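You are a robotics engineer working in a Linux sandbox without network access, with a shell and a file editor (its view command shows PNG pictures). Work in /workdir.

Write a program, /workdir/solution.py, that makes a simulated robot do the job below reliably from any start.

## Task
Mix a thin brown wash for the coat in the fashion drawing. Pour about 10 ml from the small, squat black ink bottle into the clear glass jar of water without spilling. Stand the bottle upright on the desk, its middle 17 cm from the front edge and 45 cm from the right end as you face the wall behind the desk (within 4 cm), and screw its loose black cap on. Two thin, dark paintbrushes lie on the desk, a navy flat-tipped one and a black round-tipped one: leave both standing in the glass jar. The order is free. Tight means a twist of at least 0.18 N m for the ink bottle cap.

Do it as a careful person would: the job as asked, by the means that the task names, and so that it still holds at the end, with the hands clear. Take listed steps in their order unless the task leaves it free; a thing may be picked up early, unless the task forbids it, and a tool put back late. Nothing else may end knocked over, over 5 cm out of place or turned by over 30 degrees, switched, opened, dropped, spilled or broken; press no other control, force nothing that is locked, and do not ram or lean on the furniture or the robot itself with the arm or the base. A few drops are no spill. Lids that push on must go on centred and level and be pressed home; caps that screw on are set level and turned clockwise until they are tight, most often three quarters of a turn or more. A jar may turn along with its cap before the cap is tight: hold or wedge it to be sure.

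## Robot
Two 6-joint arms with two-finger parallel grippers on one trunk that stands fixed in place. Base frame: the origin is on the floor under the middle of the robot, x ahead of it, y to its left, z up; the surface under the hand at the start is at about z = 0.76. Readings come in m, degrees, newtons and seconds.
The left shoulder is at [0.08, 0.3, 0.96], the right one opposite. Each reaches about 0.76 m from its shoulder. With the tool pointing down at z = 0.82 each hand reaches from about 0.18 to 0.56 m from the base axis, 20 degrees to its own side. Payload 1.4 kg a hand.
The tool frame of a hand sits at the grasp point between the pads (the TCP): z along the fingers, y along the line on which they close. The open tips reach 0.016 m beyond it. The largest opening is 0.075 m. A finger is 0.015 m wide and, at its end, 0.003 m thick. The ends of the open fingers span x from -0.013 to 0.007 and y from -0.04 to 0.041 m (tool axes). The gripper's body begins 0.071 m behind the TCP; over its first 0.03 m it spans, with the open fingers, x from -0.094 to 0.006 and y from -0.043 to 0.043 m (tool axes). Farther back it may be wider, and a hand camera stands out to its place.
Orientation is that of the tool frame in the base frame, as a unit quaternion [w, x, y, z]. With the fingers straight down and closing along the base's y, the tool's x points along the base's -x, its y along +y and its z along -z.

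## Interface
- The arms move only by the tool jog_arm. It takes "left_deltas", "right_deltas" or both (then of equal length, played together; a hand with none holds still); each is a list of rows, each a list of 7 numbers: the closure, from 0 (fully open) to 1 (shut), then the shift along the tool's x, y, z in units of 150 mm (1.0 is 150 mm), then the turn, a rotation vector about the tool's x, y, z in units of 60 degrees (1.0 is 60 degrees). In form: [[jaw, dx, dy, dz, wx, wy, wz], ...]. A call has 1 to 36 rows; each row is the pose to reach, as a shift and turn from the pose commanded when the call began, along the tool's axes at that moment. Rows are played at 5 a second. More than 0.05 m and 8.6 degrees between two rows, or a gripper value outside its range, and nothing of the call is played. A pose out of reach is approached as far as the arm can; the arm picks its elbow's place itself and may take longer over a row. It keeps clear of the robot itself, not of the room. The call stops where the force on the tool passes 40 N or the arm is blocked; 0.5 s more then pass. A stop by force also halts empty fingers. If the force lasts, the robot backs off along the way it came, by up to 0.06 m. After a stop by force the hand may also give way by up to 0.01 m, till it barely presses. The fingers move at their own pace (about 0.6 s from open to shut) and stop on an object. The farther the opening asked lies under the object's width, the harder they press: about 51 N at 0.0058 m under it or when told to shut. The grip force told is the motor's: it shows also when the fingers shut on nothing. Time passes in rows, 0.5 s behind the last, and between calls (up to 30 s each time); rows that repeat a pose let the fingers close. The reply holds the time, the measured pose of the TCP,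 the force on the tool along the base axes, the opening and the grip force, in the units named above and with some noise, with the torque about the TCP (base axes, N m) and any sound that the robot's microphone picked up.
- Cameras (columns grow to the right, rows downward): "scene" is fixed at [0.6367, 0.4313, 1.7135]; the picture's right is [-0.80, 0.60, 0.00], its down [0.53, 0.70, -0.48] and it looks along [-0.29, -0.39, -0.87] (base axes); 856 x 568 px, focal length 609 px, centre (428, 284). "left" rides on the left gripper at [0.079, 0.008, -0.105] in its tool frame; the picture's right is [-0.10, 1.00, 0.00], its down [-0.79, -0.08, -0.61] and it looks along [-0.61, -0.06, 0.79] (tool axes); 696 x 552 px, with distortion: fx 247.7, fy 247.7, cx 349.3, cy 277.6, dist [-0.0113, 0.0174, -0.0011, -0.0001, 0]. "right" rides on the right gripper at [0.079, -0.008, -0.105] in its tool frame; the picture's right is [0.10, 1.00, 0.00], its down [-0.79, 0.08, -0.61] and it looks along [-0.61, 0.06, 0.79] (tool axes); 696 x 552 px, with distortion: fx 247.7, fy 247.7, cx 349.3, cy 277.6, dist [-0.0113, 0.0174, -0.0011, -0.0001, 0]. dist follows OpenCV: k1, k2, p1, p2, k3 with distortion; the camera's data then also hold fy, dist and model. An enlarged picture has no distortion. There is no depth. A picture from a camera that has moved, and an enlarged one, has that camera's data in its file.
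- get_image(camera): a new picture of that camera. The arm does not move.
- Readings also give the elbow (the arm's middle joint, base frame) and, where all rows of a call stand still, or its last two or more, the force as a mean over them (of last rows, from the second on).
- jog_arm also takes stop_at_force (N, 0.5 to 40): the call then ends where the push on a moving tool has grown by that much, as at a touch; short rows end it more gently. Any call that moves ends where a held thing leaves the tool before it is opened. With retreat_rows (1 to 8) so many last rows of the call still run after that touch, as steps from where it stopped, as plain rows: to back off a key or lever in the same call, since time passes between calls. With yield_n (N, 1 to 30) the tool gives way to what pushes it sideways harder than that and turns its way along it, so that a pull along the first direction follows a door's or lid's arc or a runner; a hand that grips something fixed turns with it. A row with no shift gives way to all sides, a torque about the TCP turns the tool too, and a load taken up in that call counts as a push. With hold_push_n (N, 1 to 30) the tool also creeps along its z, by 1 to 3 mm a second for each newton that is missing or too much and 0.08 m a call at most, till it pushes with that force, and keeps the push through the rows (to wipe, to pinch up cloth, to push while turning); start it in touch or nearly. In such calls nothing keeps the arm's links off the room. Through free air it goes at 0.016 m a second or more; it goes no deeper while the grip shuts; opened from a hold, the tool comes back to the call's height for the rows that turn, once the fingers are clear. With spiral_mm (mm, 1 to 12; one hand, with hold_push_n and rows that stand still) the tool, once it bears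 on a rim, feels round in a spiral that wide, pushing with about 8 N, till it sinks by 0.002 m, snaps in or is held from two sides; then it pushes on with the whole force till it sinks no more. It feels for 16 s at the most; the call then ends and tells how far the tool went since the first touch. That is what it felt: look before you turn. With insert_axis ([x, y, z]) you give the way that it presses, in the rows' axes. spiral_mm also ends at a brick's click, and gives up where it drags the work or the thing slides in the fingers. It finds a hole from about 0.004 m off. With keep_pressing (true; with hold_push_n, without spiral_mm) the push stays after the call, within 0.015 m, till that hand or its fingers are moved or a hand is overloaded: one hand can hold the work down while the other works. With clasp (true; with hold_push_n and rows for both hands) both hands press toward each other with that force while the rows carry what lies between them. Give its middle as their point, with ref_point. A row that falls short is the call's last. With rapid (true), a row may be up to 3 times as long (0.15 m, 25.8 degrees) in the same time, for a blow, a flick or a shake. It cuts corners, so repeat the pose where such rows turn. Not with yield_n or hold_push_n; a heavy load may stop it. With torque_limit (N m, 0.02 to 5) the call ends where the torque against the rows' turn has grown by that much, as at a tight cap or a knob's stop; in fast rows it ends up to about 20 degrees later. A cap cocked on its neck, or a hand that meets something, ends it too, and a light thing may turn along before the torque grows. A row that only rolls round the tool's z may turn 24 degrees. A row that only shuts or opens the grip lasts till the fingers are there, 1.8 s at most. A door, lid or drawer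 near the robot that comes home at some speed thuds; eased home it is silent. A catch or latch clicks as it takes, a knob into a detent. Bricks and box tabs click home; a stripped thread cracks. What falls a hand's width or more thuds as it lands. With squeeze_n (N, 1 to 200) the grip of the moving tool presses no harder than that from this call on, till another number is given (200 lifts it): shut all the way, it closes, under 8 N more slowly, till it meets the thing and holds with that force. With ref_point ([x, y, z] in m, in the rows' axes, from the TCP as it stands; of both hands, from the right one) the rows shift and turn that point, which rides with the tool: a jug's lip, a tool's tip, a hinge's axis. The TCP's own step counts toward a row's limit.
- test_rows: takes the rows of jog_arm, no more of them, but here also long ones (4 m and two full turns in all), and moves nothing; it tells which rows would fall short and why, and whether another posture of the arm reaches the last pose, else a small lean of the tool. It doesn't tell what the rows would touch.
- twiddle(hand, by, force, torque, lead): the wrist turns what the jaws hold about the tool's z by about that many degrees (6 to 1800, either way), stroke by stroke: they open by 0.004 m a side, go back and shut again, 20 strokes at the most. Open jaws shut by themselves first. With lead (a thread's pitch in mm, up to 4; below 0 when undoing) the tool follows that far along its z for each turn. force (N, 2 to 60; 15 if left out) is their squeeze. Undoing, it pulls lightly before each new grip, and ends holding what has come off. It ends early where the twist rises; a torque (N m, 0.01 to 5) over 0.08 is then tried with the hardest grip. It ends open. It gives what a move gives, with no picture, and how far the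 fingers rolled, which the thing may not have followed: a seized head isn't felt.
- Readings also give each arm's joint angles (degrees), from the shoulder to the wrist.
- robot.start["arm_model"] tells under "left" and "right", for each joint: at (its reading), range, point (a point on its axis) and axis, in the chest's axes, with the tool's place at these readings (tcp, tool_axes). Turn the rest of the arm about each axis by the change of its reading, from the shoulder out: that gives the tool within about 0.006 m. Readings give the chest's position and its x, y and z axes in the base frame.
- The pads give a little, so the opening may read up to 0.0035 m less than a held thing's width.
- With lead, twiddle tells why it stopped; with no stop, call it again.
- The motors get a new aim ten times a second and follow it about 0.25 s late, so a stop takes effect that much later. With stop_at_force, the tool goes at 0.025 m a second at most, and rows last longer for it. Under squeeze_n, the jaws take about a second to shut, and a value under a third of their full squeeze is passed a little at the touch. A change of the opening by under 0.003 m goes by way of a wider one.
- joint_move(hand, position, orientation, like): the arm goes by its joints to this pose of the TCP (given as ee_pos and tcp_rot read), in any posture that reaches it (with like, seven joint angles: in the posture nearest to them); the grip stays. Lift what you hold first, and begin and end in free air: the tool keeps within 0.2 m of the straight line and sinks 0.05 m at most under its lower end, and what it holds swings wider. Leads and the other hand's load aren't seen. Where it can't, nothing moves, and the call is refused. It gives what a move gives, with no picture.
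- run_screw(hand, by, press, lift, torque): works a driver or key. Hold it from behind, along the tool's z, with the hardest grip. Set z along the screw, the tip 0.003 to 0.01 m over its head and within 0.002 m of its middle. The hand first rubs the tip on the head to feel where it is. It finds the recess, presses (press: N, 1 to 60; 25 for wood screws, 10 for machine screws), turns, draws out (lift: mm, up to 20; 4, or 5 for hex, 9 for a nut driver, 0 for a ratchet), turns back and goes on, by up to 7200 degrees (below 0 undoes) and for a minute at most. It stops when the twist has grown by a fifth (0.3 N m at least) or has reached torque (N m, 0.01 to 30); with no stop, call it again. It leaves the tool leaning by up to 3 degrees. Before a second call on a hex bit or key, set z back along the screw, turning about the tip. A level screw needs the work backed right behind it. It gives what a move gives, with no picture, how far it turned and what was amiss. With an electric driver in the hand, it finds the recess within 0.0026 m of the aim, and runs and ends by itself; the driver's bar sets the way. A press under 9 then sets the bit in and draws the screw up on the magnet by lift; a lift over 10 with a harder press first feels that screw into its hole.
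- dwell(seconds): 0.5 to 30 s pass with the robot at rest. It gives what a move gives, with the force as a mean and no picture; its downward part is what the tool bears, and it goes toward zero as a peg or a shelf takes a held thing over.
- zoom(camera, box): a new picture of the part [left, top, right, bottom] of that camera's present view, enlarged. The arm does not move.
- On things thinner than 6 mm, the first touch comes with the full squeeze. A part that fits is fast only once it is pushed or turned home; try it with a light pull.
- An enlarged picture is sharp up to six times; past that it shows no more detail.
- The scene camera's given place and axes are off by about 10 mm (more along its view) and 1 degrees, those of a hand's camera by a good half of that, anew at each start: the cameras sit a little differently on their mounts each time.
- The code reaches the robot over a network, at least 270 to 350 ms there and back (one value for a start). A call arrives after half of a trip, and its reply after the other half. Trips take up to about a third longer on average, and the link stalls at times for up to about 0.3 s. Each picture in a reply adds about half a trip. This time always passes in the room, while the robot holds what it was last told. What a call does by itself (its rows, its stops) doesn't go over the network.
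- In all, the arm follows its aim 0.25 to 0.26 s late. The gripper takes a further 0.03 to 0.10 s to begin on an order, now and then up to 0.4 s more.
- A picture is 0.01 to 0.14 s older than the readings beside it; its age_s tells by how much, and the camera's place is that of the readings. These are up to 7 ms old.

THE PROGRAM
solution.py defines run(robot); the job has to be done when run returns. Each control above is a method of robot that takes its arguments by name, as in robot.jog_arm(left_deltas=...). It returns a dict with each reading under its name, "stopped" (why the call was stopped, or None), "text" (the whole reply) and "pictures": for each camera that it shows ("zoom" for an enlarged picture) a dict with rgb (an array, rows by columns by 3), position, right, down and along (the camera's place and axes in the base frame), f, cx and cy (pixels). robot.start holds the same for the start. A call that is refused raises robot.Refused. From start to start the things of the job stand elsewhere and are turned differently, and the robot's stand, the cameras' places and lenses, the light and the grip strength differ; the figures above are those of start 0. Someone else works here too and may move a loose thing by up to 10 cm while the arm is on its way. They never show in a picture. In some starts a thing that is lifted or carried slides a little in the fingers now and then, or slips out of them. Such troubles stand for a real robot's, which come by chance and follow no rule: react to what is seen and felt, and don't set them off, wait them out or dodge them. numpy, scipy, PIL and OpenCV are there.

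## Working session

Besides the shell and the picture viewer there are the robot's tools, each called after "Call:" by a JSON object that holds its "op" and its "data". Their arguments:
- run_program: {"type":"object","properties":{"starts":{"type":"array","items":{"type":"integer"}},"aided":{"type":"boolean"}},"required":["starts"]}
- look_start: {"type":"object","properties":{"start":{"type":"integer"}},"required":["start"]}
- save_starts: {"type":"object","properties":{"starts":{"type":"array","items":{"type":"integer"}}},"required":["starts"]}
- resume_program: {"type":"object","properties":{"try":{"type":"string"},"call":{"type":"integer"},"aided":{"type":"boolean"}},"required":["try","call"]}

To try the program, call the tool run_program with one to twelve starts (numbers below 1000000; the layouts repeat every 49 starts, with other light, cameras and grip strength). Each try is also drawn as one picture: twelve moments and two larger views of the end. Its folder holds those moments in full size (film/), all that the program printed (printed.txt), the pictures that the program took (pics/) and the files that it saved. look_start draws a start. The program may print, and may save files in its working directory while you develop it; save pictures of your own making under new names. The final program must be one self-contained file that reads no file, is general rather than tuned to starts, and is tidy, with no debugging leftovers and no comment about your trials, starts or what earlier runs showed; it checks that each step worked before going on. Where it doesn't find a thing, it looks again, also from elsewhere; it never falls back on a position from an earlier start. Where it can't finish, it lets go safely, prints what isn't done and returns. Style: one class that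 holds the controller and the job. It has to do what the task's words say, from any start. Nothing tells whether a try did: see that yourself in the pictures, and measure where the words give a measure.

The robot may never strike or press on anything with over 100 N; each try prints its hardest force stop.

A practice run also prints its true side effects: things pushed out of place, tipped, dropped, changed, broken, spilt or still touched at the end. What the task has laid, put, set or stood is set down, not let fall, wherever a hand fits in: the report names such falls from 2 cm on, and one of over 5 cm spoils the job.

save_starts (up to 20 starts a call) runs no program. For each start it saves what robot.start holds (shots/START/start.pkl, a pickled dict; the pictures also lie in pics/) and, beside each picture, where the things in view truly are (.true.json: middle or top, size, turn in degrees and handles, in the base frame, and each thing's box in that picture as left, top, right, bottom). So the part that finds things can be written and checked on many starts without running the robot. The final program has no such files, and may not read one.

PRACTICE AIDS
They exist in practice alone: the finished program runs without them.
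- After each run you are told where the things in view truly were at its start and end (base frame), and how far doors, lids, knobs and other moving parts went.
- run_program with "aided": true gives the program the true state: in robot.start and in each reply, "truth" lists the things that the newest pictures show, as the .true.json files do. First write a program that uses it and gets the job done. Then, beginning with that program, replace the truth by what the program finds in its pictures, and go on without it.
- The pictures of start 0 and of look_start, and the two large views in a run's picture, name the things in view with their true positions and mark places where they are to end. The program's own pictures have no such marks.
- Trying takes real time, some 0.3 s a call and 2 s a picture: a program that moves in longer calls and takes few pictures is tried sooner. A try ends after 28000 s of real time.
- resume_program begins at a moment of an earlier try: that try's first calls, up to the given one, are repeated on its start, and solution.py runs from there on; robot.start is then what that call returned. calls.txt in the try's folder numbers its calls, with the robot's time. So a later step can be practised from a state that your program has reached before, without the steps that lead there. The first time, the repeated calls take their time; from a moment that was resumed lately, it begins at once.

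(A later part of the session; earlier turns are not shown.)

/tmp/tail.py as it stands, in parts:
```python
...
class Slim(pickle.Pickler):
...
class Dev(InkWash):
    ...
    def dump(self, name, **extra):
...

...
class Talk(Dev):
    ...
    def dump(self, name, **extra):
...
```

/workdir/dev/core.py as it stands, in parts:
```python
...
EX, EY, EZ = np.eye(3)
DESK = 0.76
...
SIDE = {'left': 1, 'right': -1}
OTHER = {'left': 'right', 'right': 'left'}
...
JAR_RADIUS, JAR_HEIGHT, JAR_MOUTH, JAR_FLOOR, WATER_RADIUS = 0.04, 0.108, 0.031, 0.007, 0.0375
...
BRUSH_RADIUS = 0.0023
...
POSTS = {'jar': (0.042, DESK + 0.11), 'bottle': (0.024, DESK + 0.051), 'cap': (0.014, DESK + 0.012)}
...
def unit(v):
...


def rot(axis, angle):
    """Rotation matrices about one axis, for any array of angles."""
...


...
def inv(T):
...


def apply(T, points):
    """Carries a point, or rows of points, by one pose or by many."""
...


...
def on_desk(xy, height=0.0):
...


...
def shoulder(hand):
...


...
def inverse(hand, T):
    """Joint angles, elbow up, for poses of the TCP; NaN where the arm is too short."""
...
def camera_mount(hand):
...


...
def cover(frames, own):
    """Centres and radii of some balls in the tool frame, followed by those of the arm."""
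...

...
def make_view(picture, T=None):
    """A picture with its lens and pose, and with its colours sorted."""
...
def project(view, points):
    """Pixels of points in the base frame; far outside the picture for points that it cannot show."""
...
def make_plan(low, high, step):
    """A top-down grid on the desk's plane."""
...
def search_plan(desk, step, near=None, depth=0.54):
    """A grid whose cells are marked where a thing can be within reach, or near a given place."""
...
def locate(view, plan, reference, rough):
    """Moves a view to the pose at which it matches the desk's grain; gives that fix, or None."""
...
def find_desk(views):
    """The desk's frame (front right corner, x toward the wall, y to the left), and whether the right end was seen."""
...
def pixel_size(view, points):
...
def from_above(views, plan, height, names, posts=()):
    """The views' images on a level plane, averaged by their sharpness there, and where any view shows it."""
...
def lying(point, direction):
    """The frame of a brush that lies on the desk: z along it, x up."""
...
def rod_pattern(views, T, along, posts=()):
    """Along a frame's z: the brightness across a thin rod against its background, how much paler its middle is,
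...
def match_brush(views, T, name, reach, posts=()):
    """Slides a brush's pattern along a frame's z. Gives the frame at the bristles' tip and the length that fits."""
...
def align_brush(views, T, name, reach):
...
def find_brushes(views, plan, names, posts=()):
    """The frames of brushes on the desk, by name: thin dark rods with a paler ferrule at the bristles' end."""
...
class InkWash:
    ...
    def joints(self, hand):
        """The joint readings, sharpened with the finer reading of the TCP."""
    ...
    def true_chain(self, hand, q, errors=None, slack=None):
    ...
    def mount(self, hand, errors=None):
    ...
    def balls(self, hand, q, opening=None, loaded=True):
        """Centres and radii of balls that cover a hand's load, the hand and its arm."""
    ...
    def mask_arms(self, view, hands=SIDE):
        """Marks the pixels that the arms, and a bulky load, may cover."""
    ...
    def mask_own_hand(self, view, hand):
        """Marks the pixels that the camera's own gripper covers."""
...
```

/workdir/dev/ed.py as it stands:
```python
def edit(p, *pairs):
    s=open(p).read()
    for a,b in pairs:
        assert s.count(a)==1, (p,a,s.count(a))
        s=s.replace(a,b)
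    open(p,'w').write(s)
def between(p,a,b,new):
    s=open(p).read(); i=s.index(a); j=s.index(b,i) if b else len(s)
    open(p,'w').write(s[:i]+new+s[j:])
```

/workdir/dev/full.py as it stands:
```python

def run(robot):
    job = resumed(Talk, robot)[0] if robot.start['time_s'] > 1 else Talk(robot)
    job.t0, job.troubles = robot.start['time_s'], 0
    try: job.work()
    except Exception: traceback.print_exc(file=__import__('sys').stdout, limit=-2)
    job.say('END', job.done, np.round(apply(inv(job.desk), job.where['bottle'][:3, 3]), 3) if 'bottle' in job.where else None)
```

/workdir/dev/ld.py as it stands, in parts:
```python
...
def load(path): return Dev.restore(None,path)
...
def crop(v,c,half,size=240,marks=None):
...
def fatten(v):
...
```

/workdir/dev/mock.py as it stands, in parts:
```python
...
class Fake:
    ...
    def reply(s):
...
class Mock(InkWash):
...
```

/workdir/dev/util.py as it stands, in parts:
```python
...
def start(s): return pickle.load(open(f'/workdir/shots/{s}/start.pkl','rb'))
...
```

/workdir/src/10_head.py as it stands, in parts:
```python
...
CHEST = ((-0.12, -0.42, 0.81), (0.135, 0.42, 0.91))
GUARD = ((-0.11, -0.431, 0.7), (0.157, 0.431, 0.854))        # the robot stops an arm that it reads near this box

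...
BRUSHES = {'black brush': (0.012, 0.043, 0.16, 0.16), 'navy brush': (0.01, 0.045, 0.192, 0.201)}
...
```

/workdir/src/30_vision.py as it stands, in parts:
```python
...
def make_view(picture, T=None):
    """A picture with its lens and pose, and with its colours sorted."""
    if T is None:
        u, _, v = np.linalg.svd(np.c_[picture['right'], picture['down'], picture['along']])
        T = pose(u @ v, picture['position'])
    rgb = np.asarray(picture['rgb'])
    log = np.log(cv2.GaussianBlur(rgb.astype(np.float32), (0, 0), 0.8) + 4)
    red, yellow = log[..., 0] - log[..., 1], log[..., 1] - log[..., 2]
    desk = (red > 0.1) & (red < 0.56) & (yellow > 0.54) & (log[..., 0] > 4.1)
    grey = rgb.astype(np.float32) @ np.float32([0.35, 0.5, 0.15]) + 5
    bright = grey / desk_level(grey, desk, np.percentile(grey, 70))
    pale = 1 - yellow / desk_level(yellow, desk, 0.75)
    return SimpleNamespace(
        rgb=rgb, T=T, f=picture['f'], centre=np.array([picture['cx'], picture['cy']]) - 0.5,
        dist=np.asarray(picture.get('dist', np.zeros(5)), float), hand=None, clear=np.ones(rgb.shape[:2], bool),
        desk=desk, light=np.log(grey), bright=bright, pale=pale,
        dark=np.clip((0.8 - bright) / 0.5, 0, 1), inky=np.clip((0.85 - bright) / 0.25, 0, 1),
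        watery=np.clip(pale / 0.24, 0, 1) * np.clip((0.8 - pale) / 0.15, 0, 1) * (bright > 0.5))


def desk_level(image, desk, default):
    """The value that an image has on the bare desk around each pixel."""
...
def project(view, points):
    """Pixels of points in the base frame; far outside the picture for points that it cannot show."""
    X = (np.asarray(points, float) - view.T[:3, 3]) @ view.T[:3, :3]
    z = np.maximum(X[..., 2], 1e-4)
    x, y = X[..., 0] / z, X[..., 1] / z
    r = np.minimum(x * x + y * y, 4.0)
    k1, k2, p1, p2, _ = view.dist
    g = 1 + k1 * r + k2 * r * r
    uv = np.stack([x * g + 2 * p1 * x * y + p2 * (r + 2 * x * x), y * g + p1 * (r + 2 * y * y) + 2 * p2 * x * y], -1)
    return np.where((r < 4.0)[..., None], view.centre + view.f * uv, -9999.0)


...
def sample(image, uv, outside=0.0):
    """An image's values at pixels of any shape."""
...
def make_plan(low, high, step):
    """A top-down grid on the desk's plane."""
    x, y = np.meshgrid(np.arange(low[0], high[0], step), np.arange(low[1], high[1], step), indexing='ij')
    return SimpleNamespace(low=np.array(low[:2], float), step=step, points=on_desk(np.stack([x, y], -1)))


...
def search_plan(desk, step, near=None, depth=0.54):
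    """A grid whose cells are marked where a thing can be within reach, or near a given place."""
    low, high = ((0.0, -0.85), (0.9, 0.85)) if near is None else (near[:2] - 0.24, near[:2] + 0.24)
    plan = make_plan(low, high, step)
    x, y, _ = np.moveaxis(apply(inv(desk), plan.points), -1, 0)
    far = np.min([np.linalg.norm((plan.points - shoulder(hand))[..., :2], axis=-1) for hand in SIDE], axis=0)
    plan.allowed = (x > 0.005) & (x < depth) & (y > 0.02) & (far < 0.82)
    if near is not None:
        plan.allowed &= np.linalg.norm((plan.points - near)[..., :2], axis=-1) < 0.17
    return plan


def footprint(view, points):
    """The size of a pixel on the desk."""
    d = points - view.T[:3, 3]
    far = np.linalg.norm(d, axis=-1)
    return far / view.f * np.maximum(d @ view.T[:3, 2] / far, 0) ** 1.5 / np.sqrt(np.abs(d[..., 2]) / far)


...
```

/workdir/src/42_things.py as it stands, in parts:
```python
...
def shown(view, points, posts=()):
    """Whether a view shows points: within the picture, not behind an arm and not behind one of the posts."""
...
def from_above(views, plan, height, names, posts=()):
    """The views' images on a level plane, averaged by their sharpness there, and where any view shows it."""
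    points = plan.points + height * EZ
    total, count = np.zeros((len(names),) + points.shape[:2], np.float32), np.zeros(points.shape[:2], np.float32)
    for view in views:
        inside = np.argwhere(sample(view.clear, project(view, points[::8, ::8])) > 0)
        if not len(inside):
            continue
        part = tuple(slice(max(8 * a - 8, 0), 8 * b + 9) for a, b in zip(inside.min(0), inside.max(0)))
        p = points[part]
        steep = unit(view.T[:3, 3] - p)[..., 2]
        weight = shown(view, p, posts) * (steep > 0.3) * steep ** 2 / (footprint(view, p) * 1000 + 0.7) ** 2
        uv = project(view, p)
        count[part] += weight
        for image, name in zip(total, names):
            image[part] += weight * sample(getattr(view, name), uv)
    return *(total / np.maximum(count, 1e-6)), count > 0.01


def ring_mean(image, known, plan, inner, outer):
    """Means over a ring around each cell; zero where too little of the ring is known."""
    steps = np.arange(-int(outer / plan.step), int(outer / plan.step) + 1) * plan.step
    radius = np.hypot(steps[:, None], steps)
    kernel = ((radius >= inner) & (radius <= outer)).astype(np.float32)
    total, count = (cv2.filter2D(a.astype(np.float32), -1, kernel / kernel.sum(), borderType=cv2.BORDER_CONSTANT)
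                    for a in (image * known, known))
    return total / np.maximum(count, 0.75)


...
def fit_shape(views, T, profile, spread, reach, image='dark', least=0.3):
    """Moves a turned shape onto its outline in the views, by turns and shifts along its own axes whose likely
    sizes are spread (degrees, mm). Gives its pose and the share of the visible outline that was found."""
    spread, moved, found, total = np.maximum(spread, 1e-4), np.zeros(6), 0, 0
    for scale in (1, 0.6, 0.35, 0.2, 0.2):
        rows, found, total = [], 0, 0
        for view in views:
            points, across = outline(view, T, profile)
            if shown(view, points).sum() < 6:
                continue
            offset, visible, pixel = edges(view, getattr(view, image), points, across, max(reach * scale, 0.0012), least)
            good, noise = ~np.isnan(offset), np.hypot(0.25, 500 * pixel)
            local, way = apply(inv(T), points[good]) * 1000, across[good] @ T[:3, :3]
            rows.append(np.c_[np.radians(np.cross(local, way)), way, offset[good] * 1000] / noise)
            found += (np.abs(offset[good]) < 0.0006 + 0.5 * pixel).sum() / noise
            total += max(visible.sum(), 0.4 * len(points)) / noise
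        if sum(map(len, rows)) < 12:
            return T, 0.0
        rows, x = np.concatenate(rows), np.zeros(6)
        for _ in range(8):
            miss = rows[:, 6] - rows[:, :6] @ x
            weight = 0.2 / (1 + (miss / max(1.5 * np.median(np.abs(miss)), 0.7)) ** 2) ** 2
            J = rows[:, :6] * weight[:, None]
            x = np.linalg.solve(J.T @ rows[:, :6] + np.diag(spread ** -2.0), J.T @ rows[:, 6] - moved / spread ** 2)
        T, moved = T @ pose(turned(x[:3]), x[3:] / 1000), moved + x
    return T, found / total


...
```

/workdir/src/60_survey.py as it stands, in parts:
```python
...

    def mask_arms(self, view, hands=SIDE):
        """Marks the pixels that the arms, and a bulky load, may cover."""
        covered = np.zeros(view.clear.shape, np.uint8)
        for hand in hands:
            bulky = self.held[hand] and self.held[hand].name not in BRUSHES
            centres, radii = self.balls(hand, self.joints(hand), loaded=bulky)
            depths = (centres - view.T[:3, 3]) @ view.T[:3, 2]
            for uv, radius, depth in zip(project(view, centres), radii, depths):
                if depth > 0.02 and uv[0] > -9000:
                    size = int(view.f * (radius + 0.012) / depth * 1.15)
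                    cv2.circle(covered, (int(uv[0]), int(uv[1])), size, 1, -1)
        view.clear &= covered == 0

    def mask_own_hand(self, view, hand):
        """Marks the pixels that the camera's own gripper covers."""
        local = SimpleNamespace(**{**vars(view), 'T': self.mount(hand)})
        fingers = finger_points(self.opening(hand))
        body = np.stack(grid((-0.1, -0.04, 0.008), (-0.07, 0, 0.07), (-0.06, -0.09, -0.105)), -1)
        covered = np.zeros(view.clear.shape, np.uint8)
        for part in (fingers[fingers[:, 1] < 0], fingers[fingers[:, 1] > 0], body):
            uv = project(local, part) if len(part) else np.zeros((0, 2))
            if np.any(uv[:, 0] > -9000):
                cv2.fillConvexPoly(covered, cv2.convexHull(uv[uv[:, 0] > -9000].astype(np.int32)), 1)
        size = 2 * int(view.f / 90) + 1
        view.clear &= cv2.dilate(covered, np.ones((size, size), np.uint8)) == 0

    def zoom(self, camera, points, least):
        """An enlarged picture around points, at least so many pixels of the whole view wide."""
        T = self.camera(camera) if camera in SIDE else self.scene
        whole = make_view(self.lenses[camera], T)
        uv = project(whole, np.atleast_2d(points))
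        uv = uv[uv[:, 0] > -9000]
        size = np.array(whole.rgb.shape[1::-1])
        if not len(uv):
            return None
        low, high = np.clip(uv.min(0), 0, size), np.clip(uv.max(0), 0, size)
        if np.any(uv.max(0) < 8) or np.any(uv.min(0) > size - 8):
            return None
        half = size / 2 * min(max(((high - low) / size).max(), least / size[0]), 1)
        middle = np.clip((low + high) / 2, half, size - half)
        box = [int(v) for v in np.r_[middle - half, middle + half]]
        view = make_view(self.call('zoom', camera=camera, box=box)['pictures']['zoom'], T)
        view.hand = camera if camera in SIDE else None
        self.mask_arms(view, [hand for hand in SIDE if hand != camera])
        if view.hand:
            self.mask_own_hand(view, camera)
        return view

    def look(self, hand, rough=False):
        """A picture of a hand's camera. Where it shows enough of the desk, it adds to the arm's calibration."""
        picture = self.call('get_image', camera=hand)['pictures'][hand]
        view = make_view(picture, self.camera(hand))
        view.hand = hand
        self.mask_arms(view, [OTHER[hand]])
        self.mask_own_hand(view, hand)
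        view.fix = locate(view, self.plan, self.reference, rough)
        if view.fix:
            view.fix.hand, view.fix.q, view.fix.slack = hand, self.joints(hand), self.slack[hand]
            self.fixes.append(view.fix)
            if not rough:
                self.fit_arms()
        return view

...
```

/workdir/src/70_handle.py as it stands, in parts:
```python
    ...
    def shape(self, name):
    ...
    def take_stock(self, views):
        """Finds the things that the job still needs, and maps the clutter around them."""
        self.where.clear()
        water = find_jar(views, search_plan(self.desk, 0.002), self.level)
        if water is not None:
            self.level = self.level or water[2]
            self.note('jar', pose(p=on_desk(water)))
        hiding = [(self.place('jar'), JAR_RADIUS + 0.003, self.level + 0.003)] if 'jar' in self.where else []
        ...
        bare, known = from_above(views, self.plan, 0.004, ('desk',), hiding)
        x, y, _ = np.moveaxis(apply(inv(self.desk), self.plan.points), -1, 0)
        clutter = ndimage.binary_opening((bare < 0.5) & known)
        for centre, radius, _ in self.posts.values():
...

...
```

View /workdir/view/a.png

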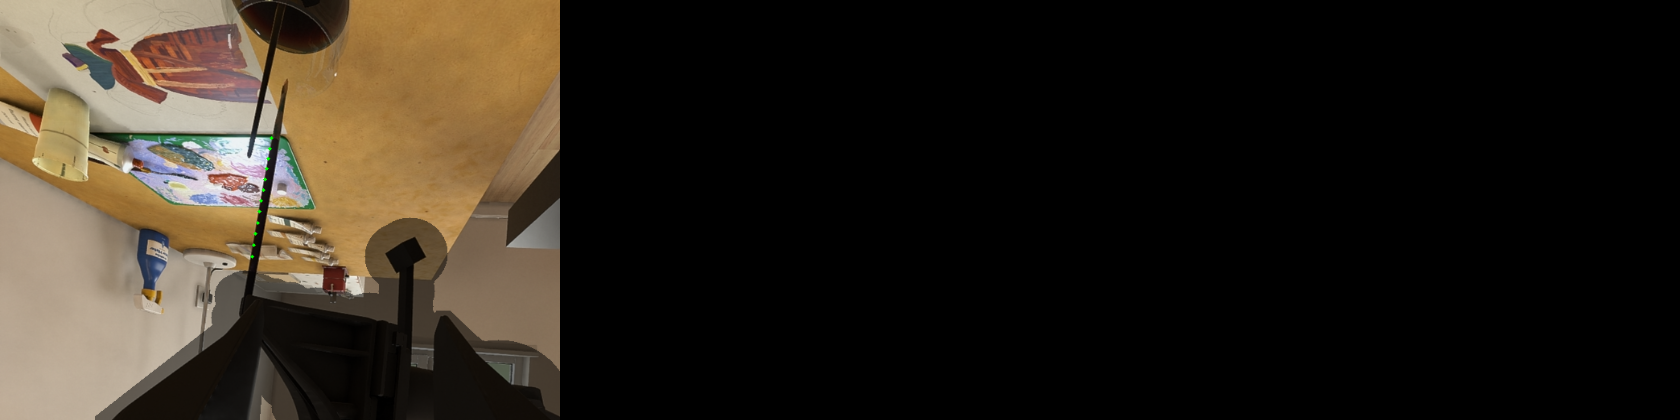

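```bash
cd /workdir/dev && export OMP_NUM_THREADS=1 && ls ../runs/031_start123/pics | grep png | awk -F_ '$1>=450' | tr '\n' ' '; cat > t52.py <<'E'
from mock import *
import json, glob
job, ex = load('/workdir/runs/031_start123/stand_brush307.pkl')
job.robot = Fake(start(25)); 
for h in SIDE: job.robot.q[h] = np.array((SIDE[h] * 58, -5, 112, 38, 0, 0.))
job.now = job.robot.reply()
def rebuild(lo, hi):
    views = []
    for f in sorted(glob.glob('/workdir/runs/031_start123/pics/*.png')):
        n, kind = os.path.basename(f)[:-4].split('_')
        if not lo <= int(n) <= hi: continue
        d = json.load(open(f[:-3] + 'json')); d['rgb'] = cv2.imread(f)[..., ::-1].copy()
        if kind == 'zoom':
            v = make_view(d, job.scene); job.mask_arms(v)
        else:
            v = make_view(d); T = v.T @ inv(camera_mount(kind)); q = inverse(kind, T)
            v.T = job.true_chain(kind, q)[-1] @ job.mount(kind); v.hand = kind
            job.mask_arms(v, [OTHER[kind]]); job.mask_own_hand(v, kind)
            if not locate(v, job.plan, job.reference, True): print('no fix', n)
        views.append(v)
    return views
sets = [rebuild(349, 387), rebuild(408, 447)]
with open('/tmp/near.pkl', 'wb') as f: Slim(f).dump(sets)
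E
python3 t52.py; cat > t53.py <<'E'
from ld import *
job, ex = load('/workdir/runs/031_start123/stand_brush307.pkl')
sets = pickle.load(open('/tmp/near.pkl', 'rb')); ims = []
jar, bottle = np.array([0.432, 0.074, .76]), np.array([0.393, -0.205, .76])
hiding = [(jar, JAR_RADIUS + 0.003, job.level + 0.003), (bottle, *POSTS['bottle'])]
true = lying(np.array([0.397, 0.030, 0]) + 0.1 * rot(EZ, 167)[:, 0], -rot(EZ, 167)[:, 0])
for views in sets:
    for v in views: fatten(v)
    plan = make_plan((0.22, -0.12), (0.62, 0.36), 0.001)
    bright, known = from_above(views, plan, BRUSH_RADIUS, ('bright',), hiding)
    bright = np.where(known, np.minimum(bright, 1), 0).astype(np.float32)
    beside = cv2.morphologyEx(bright, cv2.MORPH_CLOSE, cv2.getStructuringElement(cv2.MORPH_ELLIPSE, (11, 11)))
    thin = ((bright < 0.72 * beside) & (beside > 0.65) & known)
    ims.append(np.hstack([bright * 255, thin * 255]))
    T = align_brush(views, true, 'navy brush', 0.006)
    print((inv(true) @ T)[:3, 3], match_brush(views, T, 'navy brush', 0.02, hiding)[1], {k: v[:3, 3] for k, v in find_brushes(views, search_plan(job.desk, 0.001, depth=0.44), ['navy brush'], hiding).items()})
    a, p, k = rod_pattern(views, T, np.arange(0, 0.21, 0.01), hiding); print(np.c_[a, p, k].round(2))
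cv2.imwrite('/workdir/view/a.png', np.vstack(ims))
E
python3 t53.py
```

```text
452_left.png 455_left.png 457_zoom.png 458_zoom.png 459_zoom.png 460_zoom.png 461_zoom.png 462_zoom.png 463_zoom.png 467_left.png 470_left.png 473_left.png 476_left.png 480_left.png 485_right.png 489_right.png 492_right.png 495_right.png 498_right.png 502_zoom.png 503_zoom.png 504_zoom.png 505_zoom.png 506_zoom.png 507_zoom.png 511_left.png 514_left.png 518_left.png 521_left.png 524_left.png 529_right.png 532_right.png 536_right.png 540_right.png 544_right.png 548_left.png 552_left.png 554_zoom.png 555_zoom.png 557_left.png 558_zoom.png 562_zoom.png 563_zoom.png 564_zoom.png 565_zoom.png 566_zoom.png 567_zoom.png 570_left.png 573_left.png 576_left.png 579_left.png 583_left.png 588_right.png 591_right.png 594_right.png 597_right.png 602_right.png 606_left.png 609_left.png 611_zoom.png 612_zoom.png 616_left.png 617_zoom.png [-0.    -0.001 -0.   ] 0.0 {'navy brush': array([0.507, 0.295, 0.762])}
[[0.81 0.73 1.13 1.32 1.41 1.61 1.04 0.6  1.  ]
 [0.8  0.24 0.24 0.25 0.24 0.52 1.12 0.77 1.  ]
 [0.78 0.23 0.23 0.26 0.25 0.42 1.15 0.85 1.  ]
 [0.84 0.27 0.25 0.3  0.29 0.41 1.13 0.78 1.  ]
 [0.82 0.28 0.28 0.32 0.31 0.35 1.13 0.84 1.  ]
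 [0.84 0.27 0.26 0.28 0.28 0.33 1.18 0.81 1.  ]
 [0.82 0.26 0.26 0.27 0.27 0.29 1.11 0.83 1.  ]
 [0.81 0.27 0.25 0.29 0.32 0.36 1.16 0.87 1.  ]
 [0.8  0.28 0.26 0.29 0.31 0.36 1.14 0.83 1.  ]
 [0.8  0.26 0.26 0.29 0.3  0.33 1.19 0.82 1.  ]
 [0.83 0.28 0.25 0.26 0.29 0.34 1.18 0.8  1.  ]
 [0.94 0.75 0.73 0.74 0.75 0.78 1.03 0.21 1.  ]
 [0.96 0.8  0.79 0.8  0.81 0.82 1.01 0.19 1.  ]
 [0.97 0.81 0.79 0.8  0.79 0.81 1.   0.17 1.  ]
 [0.97 0.81 0.78 0.78 0.79 0.82 1.01 0.15 1.  ]
 [0.99 0.83 0.78 0.77 0.78 0.81 1.01 0.11 1.  ]
 [0.97 0.87 0.84 0.85 0.86 0.89 1.01 0.14 1.  ]
 [0.96 0.9  0.89 0.9  0.91 0.92 1.01 0.15 1.  ]
 [0.99 0.89 0.87 0.88 0.88 0.92 0.99 0.18 1.  ]
 [0.98 0.96 0.95 0.96 0.98 1.   1.03 0.14 1.  ]
 [1.17 1.19 1.19 1.17 1.15 1.13 1.07 0.03 1.  ]]
[ 0. -0. -0.] 0.0 {}
[[0.8  0.68 1.1  1.32 1.39 1.61 1.05 0.59 1.  ]
 [0.79 0.24 0.23 0.26 0.24 0.48 1.14 0.78 1.  ]
 [0.78 0.25 0.25 0.27 0.26 0.41 1.19 0.85 1.  ]
 [0.84 0.31 0.29 0.31 0.3  0.4  1.18 0.79 1.  ]
 [0.8  0.28 0.28 0.29 0.28 0.34 1.15 0.86 1.  ]
 [0.82 0.27 0.25 0.28 0.31 0.35 1.23 0.84 1.  ]
 [0.82 0.26 0.25 0.27 0.29 0.31 1.14 0.85 1.  ]
 [0.82 0.26 0.24 0.27 0.28 0.31 1.17 0.88 1.  ]
 [0.8  0.26 0.24 0.28 0.31 0.35 1.18 0.84 1.  ]
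 [0.78 0.26 0.26 0.26 0.29 0.3  1.22 0.82 1.  ]
 [0.82 0.27 0.24 0.27 0.33 0.37 1.19 0.81 1.  ]
 [0.99 0.85 0.86 0.9  0.94 0.95 1.18 0.19 1.  ]
 [0.98 0.86 0.85 0.84 0.84 0.86 1.   0.13 1.  ]
 [0.97 0.85 0.84 0.84 0.84 0.87 0.99 0.13 1.  ]
 [0.97 0.86 0.84 0.84 0.84 0.86 1.01 0.12 1.  ]
 [0.99 0.88 0.85 0.84 0.84 0.87 1.   0.1  1.  ]
 [0.98 0.91 0.9  0.89 0.9  0.93 1.01 0.11 1.  ]
 [0.98 0.92 0.92 0.93 0.93 0.94 1.   0.11 1.  ]
 [0.99 0.93 0.92 0.93 0.93 0.94 0.99 0.08 1.  ]
 [1.   0.99 0.99 0.98 0.98 0.99 1.01 0.05 1.  ]
 [1.06 1.01 0.98 0.96 0.95 0.97 0.98 0.   1.  ]][ WARN:0@21.381] global loadsave.cpp:1063 imwrite_ Unsupported depth image for selected encoder is fallbacked to CV_8U.
```

View /workdir/view/a.png

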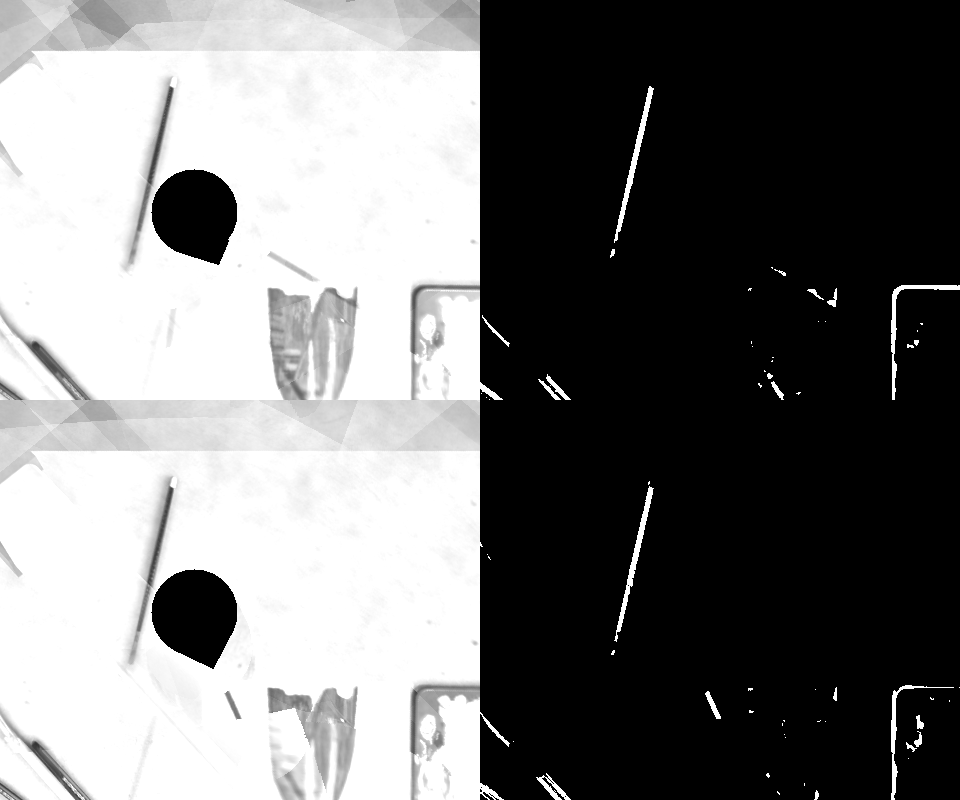

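```bash
cd /workdir/dev && export OMP_NUM_THREADS=1 && cat > t54.py <<'E'
from ld import *
job, ex = load('/workdir/runs/031_start123/stand_brush307.pkl')
sets = pickle.load(open('/tmp/near.pkl', 'rb')); ims = []
jar, bottle = np.array([0.432, 0.074, .76]), np.array([0.393, -0.205, .76])
hiding = [(jar, JAR_RADIUS + 0.003, job.level + 0.003), (bottle, *POSTS['bottle'])]
true = lying(np.array([0.397, 0.030, 0]) + 0.1 * rot(EZ, 167)[:, 0], -rot(EZ, 167)[:, 0])
views = sets[0]
for v in views: fatten(v)
T = align_brush(views, true, 'navy brush', 0.006)
for v in views:
    a, p, k = rod_pattern([v], T, np.arange(0.01, 0.2, 0.02), hiding); c = apply(T, 0.13 * EZ)
    print(v.hand, '%.2f' % (pixel_size(v, c) * 1000), np.where(a[:, 3] > 0, a[:, 1:-1].min(1), np.nan).round(2))
    if (a[:, 3] > 0).any():
        im = v.rgb.copy(); im[~v.clear] //= 2; w = SimpleNamespace(**{**vars(v), 'rgb': im})
        ims.append(crop(w, c, 0.13, 330, project(v, apply(T, np.arange(0.01, 0.2, 0.02)[:, None] * EZ))))
while len(ims) % 4: ims.append(0 * ims[0])
cv2.imwrite('/workdir/view/a.png', np.vstack([np.hstack(ims[i:i + 4]) for i in range(0, len(ims), 4)]))
E
python3 t54.py
```

```text
None 0.82 [nan nan nan nan nan nan nan nan nan nan]
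None 0.72 [0.16 0.15 0.16 0.18 0.15 0.97 1.   1.   1.   1.01]
None 0.64 [0.14  nan  nan  nan  nan  nan  nan  nan  nan  nan]
None 0.71 [nan nan nan nan nan nan nan nan nan nan]
None 0.64 [0.15 0.16 0.15 0.15 0.17 1.   1.   1.   0.99 1.01]
None 0.57 [nan nan nan nan nan nan nan nan nan nan]
left 1.45 [0.3  0.32 0.38 0.33 0.3  0.24  nan  nan  nan  nan]
left 1.34 [0.31 0.36 0.31 0.27 0.29 0.29 0.25 0.25 0.6  0.62]
left 2.49 [0.37 0.29 0.38 0.38 0.52  nan  nan  nan  nan  nan]
left 1.29 [ nan  nan  nan 0.36 0.4  0.4  0.38 0.36 0.75 1.08]
left 1.61 [0.31 0.41 0.36 0.3  0.3  0.26  nan  nan  nan  nan]
right 2.38 [ nan  nan  nan  nan  nan 0.2  0.18 0.18 0.46 0.39]
right 2.72 [nan nan nan nan nan nan nan nan nan nan]
right 1.72 [0.26 0.29 0.33 0.28 0.31 0.31 0.27 0.23 0.57 0.55]
right 1.33 [0.33 0.29 0.32 0.33 0.32 0.3  0.31 0.23 0.64 0.89]
right 2.00 [nan nan nan nan nan nan nan nan nan nan]
```

View /workdir/view/a.png

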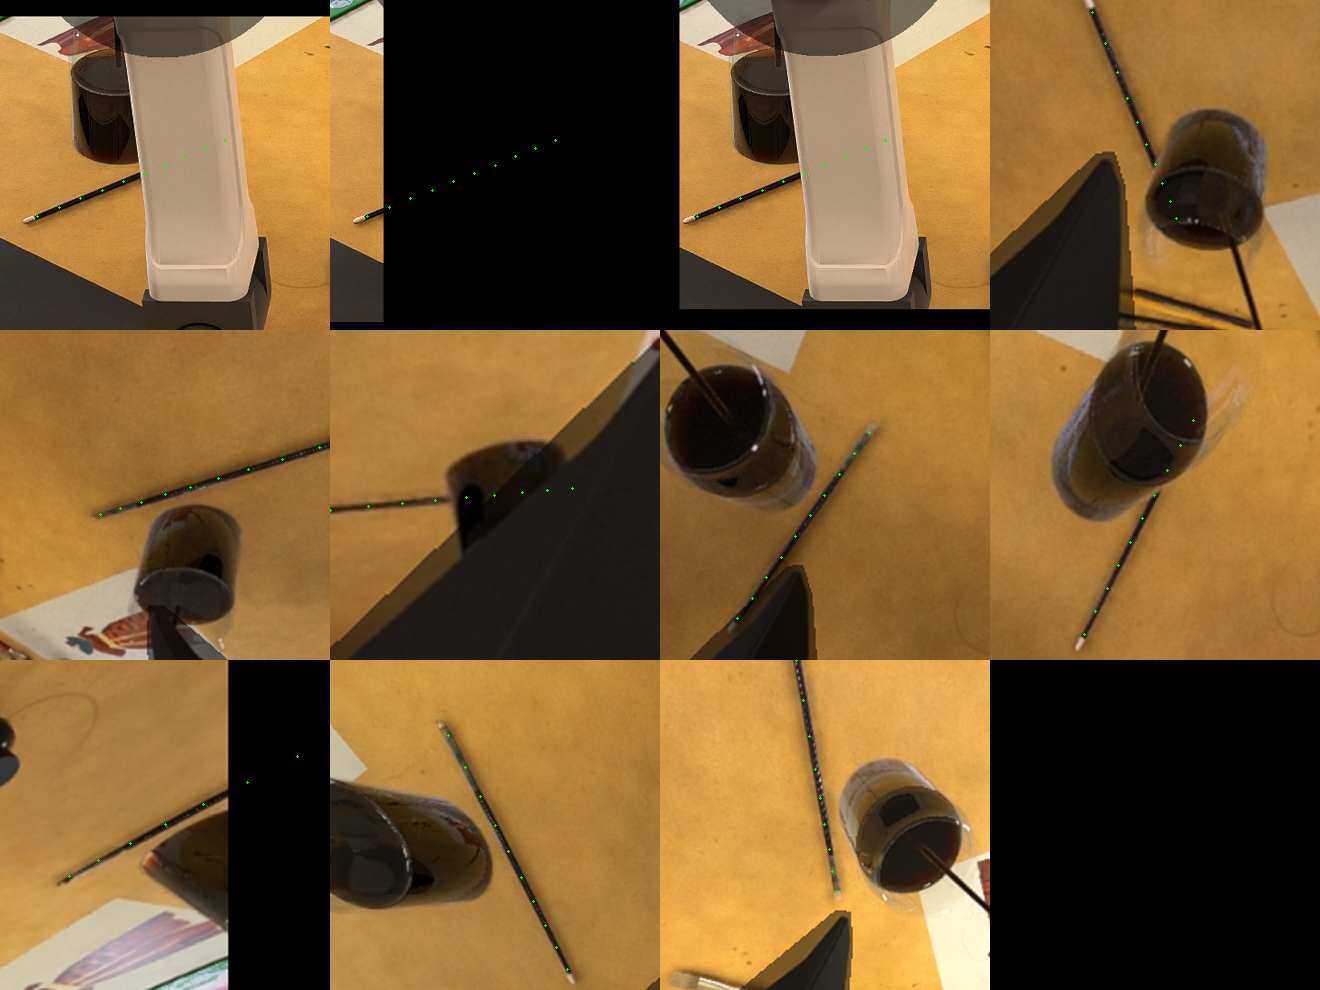

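```bash
cd /workdir && python3 - <<'E'
import sys; sys.path.insert(0,'dev')
from ed import *
between('src/60_survey.py', '    def mask_arms', '    def mask_own_hand', '''    def mask_robot(self, view):
        """Marks the pixels that the robot, and a bulky load, may cover."""
        parts = [] if view.hand else [(TRUNK_BALLS[:, :3], TRUNK_BALLS[:, 3])]
        for hand in set(SIDE) - {view.hand}:
            q, bulky = self.joints(hand), self.held[hand] and self.held[hand].name not in BRUSHES
            upper_arm = apply(self.true_chain(hand, q)[1], np.linspace(-0.03, 0.24, 10)[:, None] * EZ)
            parts += [self.balls(hand, q, loaded=bulky), (upper_arm, np.full(10, 0.035))]
        covered = np.zeros(view.clear.shape, np.uint8)
        centres, radii = (np.concatenate(column) for column in zip(*parts))
        for uv, radius, depth in zip(project(view, centres), radii, (centres - view.T[:3, 3]) @ view.T[:3, 2]):
            if depth > 0.02 and uv[0] > -9000:
                cv2.circle(covered, (int(uv[0]), int(uv[1])), int(view.f * (radius + 0.012) / depth * 1.15), 1, -1)
        view.clear &= covered == 0
        if view.hand:
            self.mask_own_hand(view, view.hand)

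''')
edit('src/60_survey.py', ('''        self.mask_arms(view, [hand for hand in SIDE if hand != camera])
        if view.hand:
            self.mask_own_hand(view, camera)
''', '''        self.mask_robot(view)
'''), ('''        self.mask_arms(view, [OTHER[hand]])
        self.mask_own_hand(view, hand)
''', '''        self.mask_robot(view)
'''))
edit('src/10_head.py', ('''GUARD = (''', '''TRUNK_BALLS = np.array([(x, y, 0.86, 0.055) for x in (-0.07, 0, 0.08) for y in np.linspace(-0.37, 0.37, 14)]
                       + [(0, 0, z, 0.035) for z in np.linspace(0.9, 1.4, 18)])
GUARD = ('''))
E
dev/mk.sh dev/full.py; cd dev; cat > t55.py <<'E'
from mock import *
ims = []
for s in (0, 5, 13, 25, 32, 43, 2, 7, 17):
    j = Mock(s); v = make_view(j.lenses['scene']); j.mask_robot(v)
    im = v.rgb[..., ::-1].copy(); e = cv2.morphologyEx(v.clear.astype(np.uint8), cv2.MORPH_GRADIENT, np.ones((2, 2))) > 0; im[e] = (0, 255, 0)
    ims.append(cv2.resize(im, None, fx=0.7, fy=0.7, interpolation=cv2.INTER_AREA))
cv2.imwrite('/workdir/view/a.png', np.vstack([np.hstack(ims[i:i + 3]) for i in range(0, len(ims), 3)]))
E
python3 t55.py
```

```text
built
```

View /workdir/view/a.png

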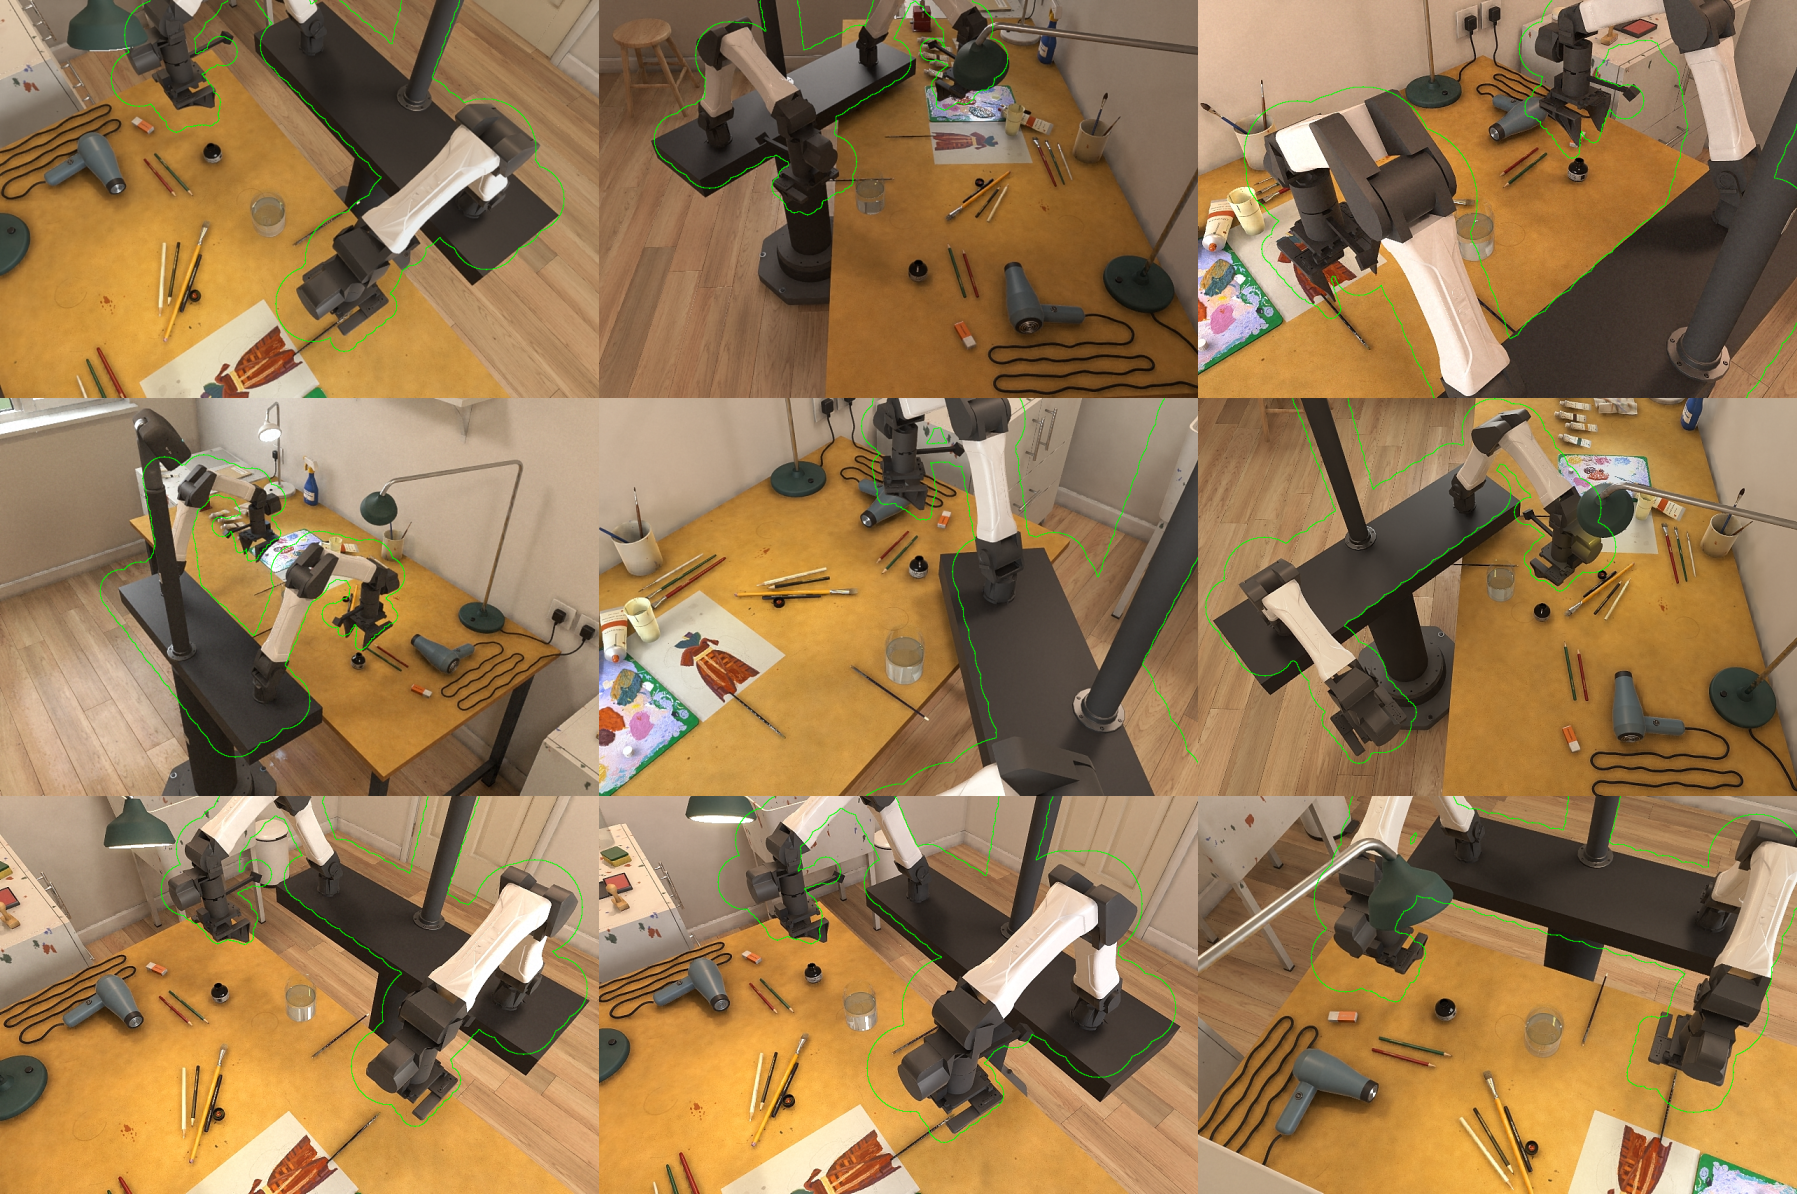

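```bash
cd /workdir && grep -n "getattr(view\|\.dark\|\.inky\|\.watery\|\.rgb" src/*.py | cut -c1-160; python3 - <<'E'
import sys; sys.path.insert(0,'dev')
from ed import *
edit('src/30_vision.py', ('''    bright = grey / desk_level(grey, desk, np.percentile(grey, 70))
    pale = 1 - yellow / desk_level(yellow, desk, 0.75)
''', ''), ('''        desk=desk, light=np.log(grey), bright=bright, pale=pale,
        dark=np.clip((0.8 - bright) / 0.5, 0, 1), inky=np.clip((0.85 - bright) / 0.25, 0, 1),
        watery=np.clip(pale / 0.24, 0, 1) * np.clip((0.8 - pale) / 0.15, 0, 1) * (bright > 0.5))
''', '''        desk=desk, light=np.log(grey), bright=grey / desk_level(grey, desk, np.percentile(grey, 70)),
        pale=1 - yellow / desk_level(yellow, desk, 0.75))


def layer(view, name):
    """One of a view's images: those that it holds, or how dark, inky or watery each pixel is."""
    if name == 'dark':
        return np.clip((0.8 - view.bright) / 0.5, 0, 1)
    if name == 'inky':
        return np.clip((0.85 - view.bright) / 0.25, 0, 1)
    if name == 'watery':
        return np.clip(view.pale / 0.24, 0, 1) * np.clip((0.8 - view.pale) / 0.15, 0, 1) * (view.bright > 0.5)
    return np.asarray(getattr(view, name), np.float32)
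'''),
('''    X = (np.asarray(points, float) - view.T[:3, 3]) @ view.T[:3, :3]
''', '''    if np.size(points) > 300000:
        return np.concatenate([project(view, part) for part in np.array_split(points, 16)])
    X = (np.asarray(points, float) - view.T[:3, 3]) @ view.T[:3, :3]
'''),
('''    x, y, _ = np.moveaxis(apply(inv(desk), plan.points), -1, 0)
    far = np.min([np.linalg.norm((plan.points - shoulder(hand))[..., :2], axis=-1) for hand in SIDE], axis=0)
    plan.allowed = (x > 0.005) & (x < depth) & (y > 0.02) & (far < 0.82)
''', '''    x, y = (plan.points @ axis - desk[:3, 3] @ axis for axis in desk[:3, :2].T)
    plan.allowed = (x > 0.005) & (x < depth) & (y > 0.02)
    plan.allowed &= np.hypot(plan.points[..., 0] - shoulder('left')[0], np.abs(plan.points[..., 1]) - shoulder('left')[1]) < 0.82
'''),
('''    d = points - view.T[:3, 3]
    far = np.linalg.norm(d, axis=-1)
''', '''    d = points - view.T[:3, 3]
    far = np.sqrt(np.einsum('...k,...k', d, d))
'''),
('''    x, y = np.meshgrid(np.arange(low[0], high[0], step), np.arange(low[1], high[1], step), indexing='ij')
    return SimpleNamespace(low=np.array(low[:2], float), step=step, points=on_desk(np.stack([x, y], -1)))
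''', '''    x, y = np.arange(low[0], high[0], step)[:, None], np.arange(low[1], high[1], step)
    return SimpleNamespace(low=np.array(low[:2], float), step=step, points=np.stack(np.broadcast_arrays(x, y, DESK), -1))
'''))
edit('src/30_vision.py', ('''    plan.allowed = (x > 0.005) & (x < depth) & (y > 0.02)
    plan.allowed &= np.hypot(plan.points[..., 0] - shoulder('left')[0], np.abs(plan.points[..., 1]) - shoulder('left')[1]) < 0.82
''', '''    plan.allowed = (x > 0.005) & (x < depth) & (y > 0.02)
    x, y, _ = shoulder('left')
    plan.allowed &= np.hypot(plan.points[..., 0] - x, np.abs(plan.points[..., 1]) - y) < 0.82
'''))
between('src/42_things.py', '    points = plan.points + height * EZ\n    total', '\n\ndef ring_mean', '''    count = np.zeros(plan.points.shape[:2], np.float32)
    total = np.zeros((len(names),) + count.shape, np.float32)
    for view in views:
        images = [layer(view, name) for name in names]
        for i, j in product(*(range(0, size, 160) for size in count.shape)):
            part = np.s_[i:i + 160, j:j + 160]
            p = plan.points[part] + height * EZ
            if shown(view, p[::8, ::8]).any():
                steep, uv = unit(view.T[:3, 3] - p)[..., 2], project(view, p)
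                weight = shown(view, p, posts) * (steep > 0.3) * steep ** 2 / (footprint(view, p) * 1000 + 0.7) ** 2
                count[part] += weight
                for sums, image in zip(total, images):
                    sums[part] += weight * sample(image, uv)
    return *(total / np.maximum(count, 1e-6)), count > 0.01
''')
edit('src/42_things.py', ("getattr(view, image), points", "layer(view, image), points"))
edit('src/70_handle.py', ('''        x, y, _ = np.moveaxis(apply(inv(self.desk), self.plan.points), -1, 0)
''', '''        x, y = (self.plan.points @ axis - self.desk[:3, 3] @ axis for axis in self.desk[:3, :2].T)
'''))
E
dev/mk.sh dev/full.py; cd dev; export OMP_NUM_THREADS=1; sed -i 's/^for name in (.*/for name in ("find_jar", "find_bottle", "find_cap", "find_brushes", "from_above", "search_plan", "find_desk", "locate", "make_view"):/' t56.py; cat >> t56.py <<'E'
sets = pickle.load(open('/tmp/near.pkl', 'rb'))[0]
for v in sets: fatten(v)
tracemalloc.start(); t = time.time(); core.locate(sets[8], job.plan, job.reference, True); print(time.time() - t, sets[8].bright.dtype, sets[8].pale.dtype); core.find_desk(sets)
E
python3 t56.py
```

```text
src/42_things.py:33:            image[part] += weight * sample(getattr(view, name), uv)
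src/42_things.py:106:            offset, visible, pixel = edges(view, getattr(view, image), points, across, max(reach * scale, 0.0012), least)
src/60_survey.py:39:        size = np.array(whole.rgb.shape[1::-1])
built
imports (98, 98)
job (136, 140)
views 16 (339, 339)
   search_plan 71 MB
   search_plan 71 MB
{'jar': array([0.432, 0.074, 0.76 ]), 'bottle': array([ 0.394, -0.205,  0.76 ]), 'navy brush': array([0.493, 0.008, 0.762])} (397, 425) 30.139307498931885
{'jar': array([0.432, 0.074, 0.76 ]), 'bottle': array([ 0.394, -0.205,  0.76 ]), 'navy brush': array([0.494, 0.008, 0.762])} (385, 425) 13.564712285995483
{'jar': array([0.432, 0.074, 0.76 ]), 'bottle': array([ 0.394, -0.205,  0.76 ]), 'navy brush': array([0.493, 0.008, 0.762])} (338, 425) 15.202090740203857
{'jar': array([0.432, 0.074, 0.76 ]), 'bottle': array([ 0.394, -0.205,  0.76 ]), 'navy brush': array([0.493, 0.008, 0.762])} (358, 425) 15.944072961807251
   locate 72 MB
1.0710434913635254 float32 float32
```

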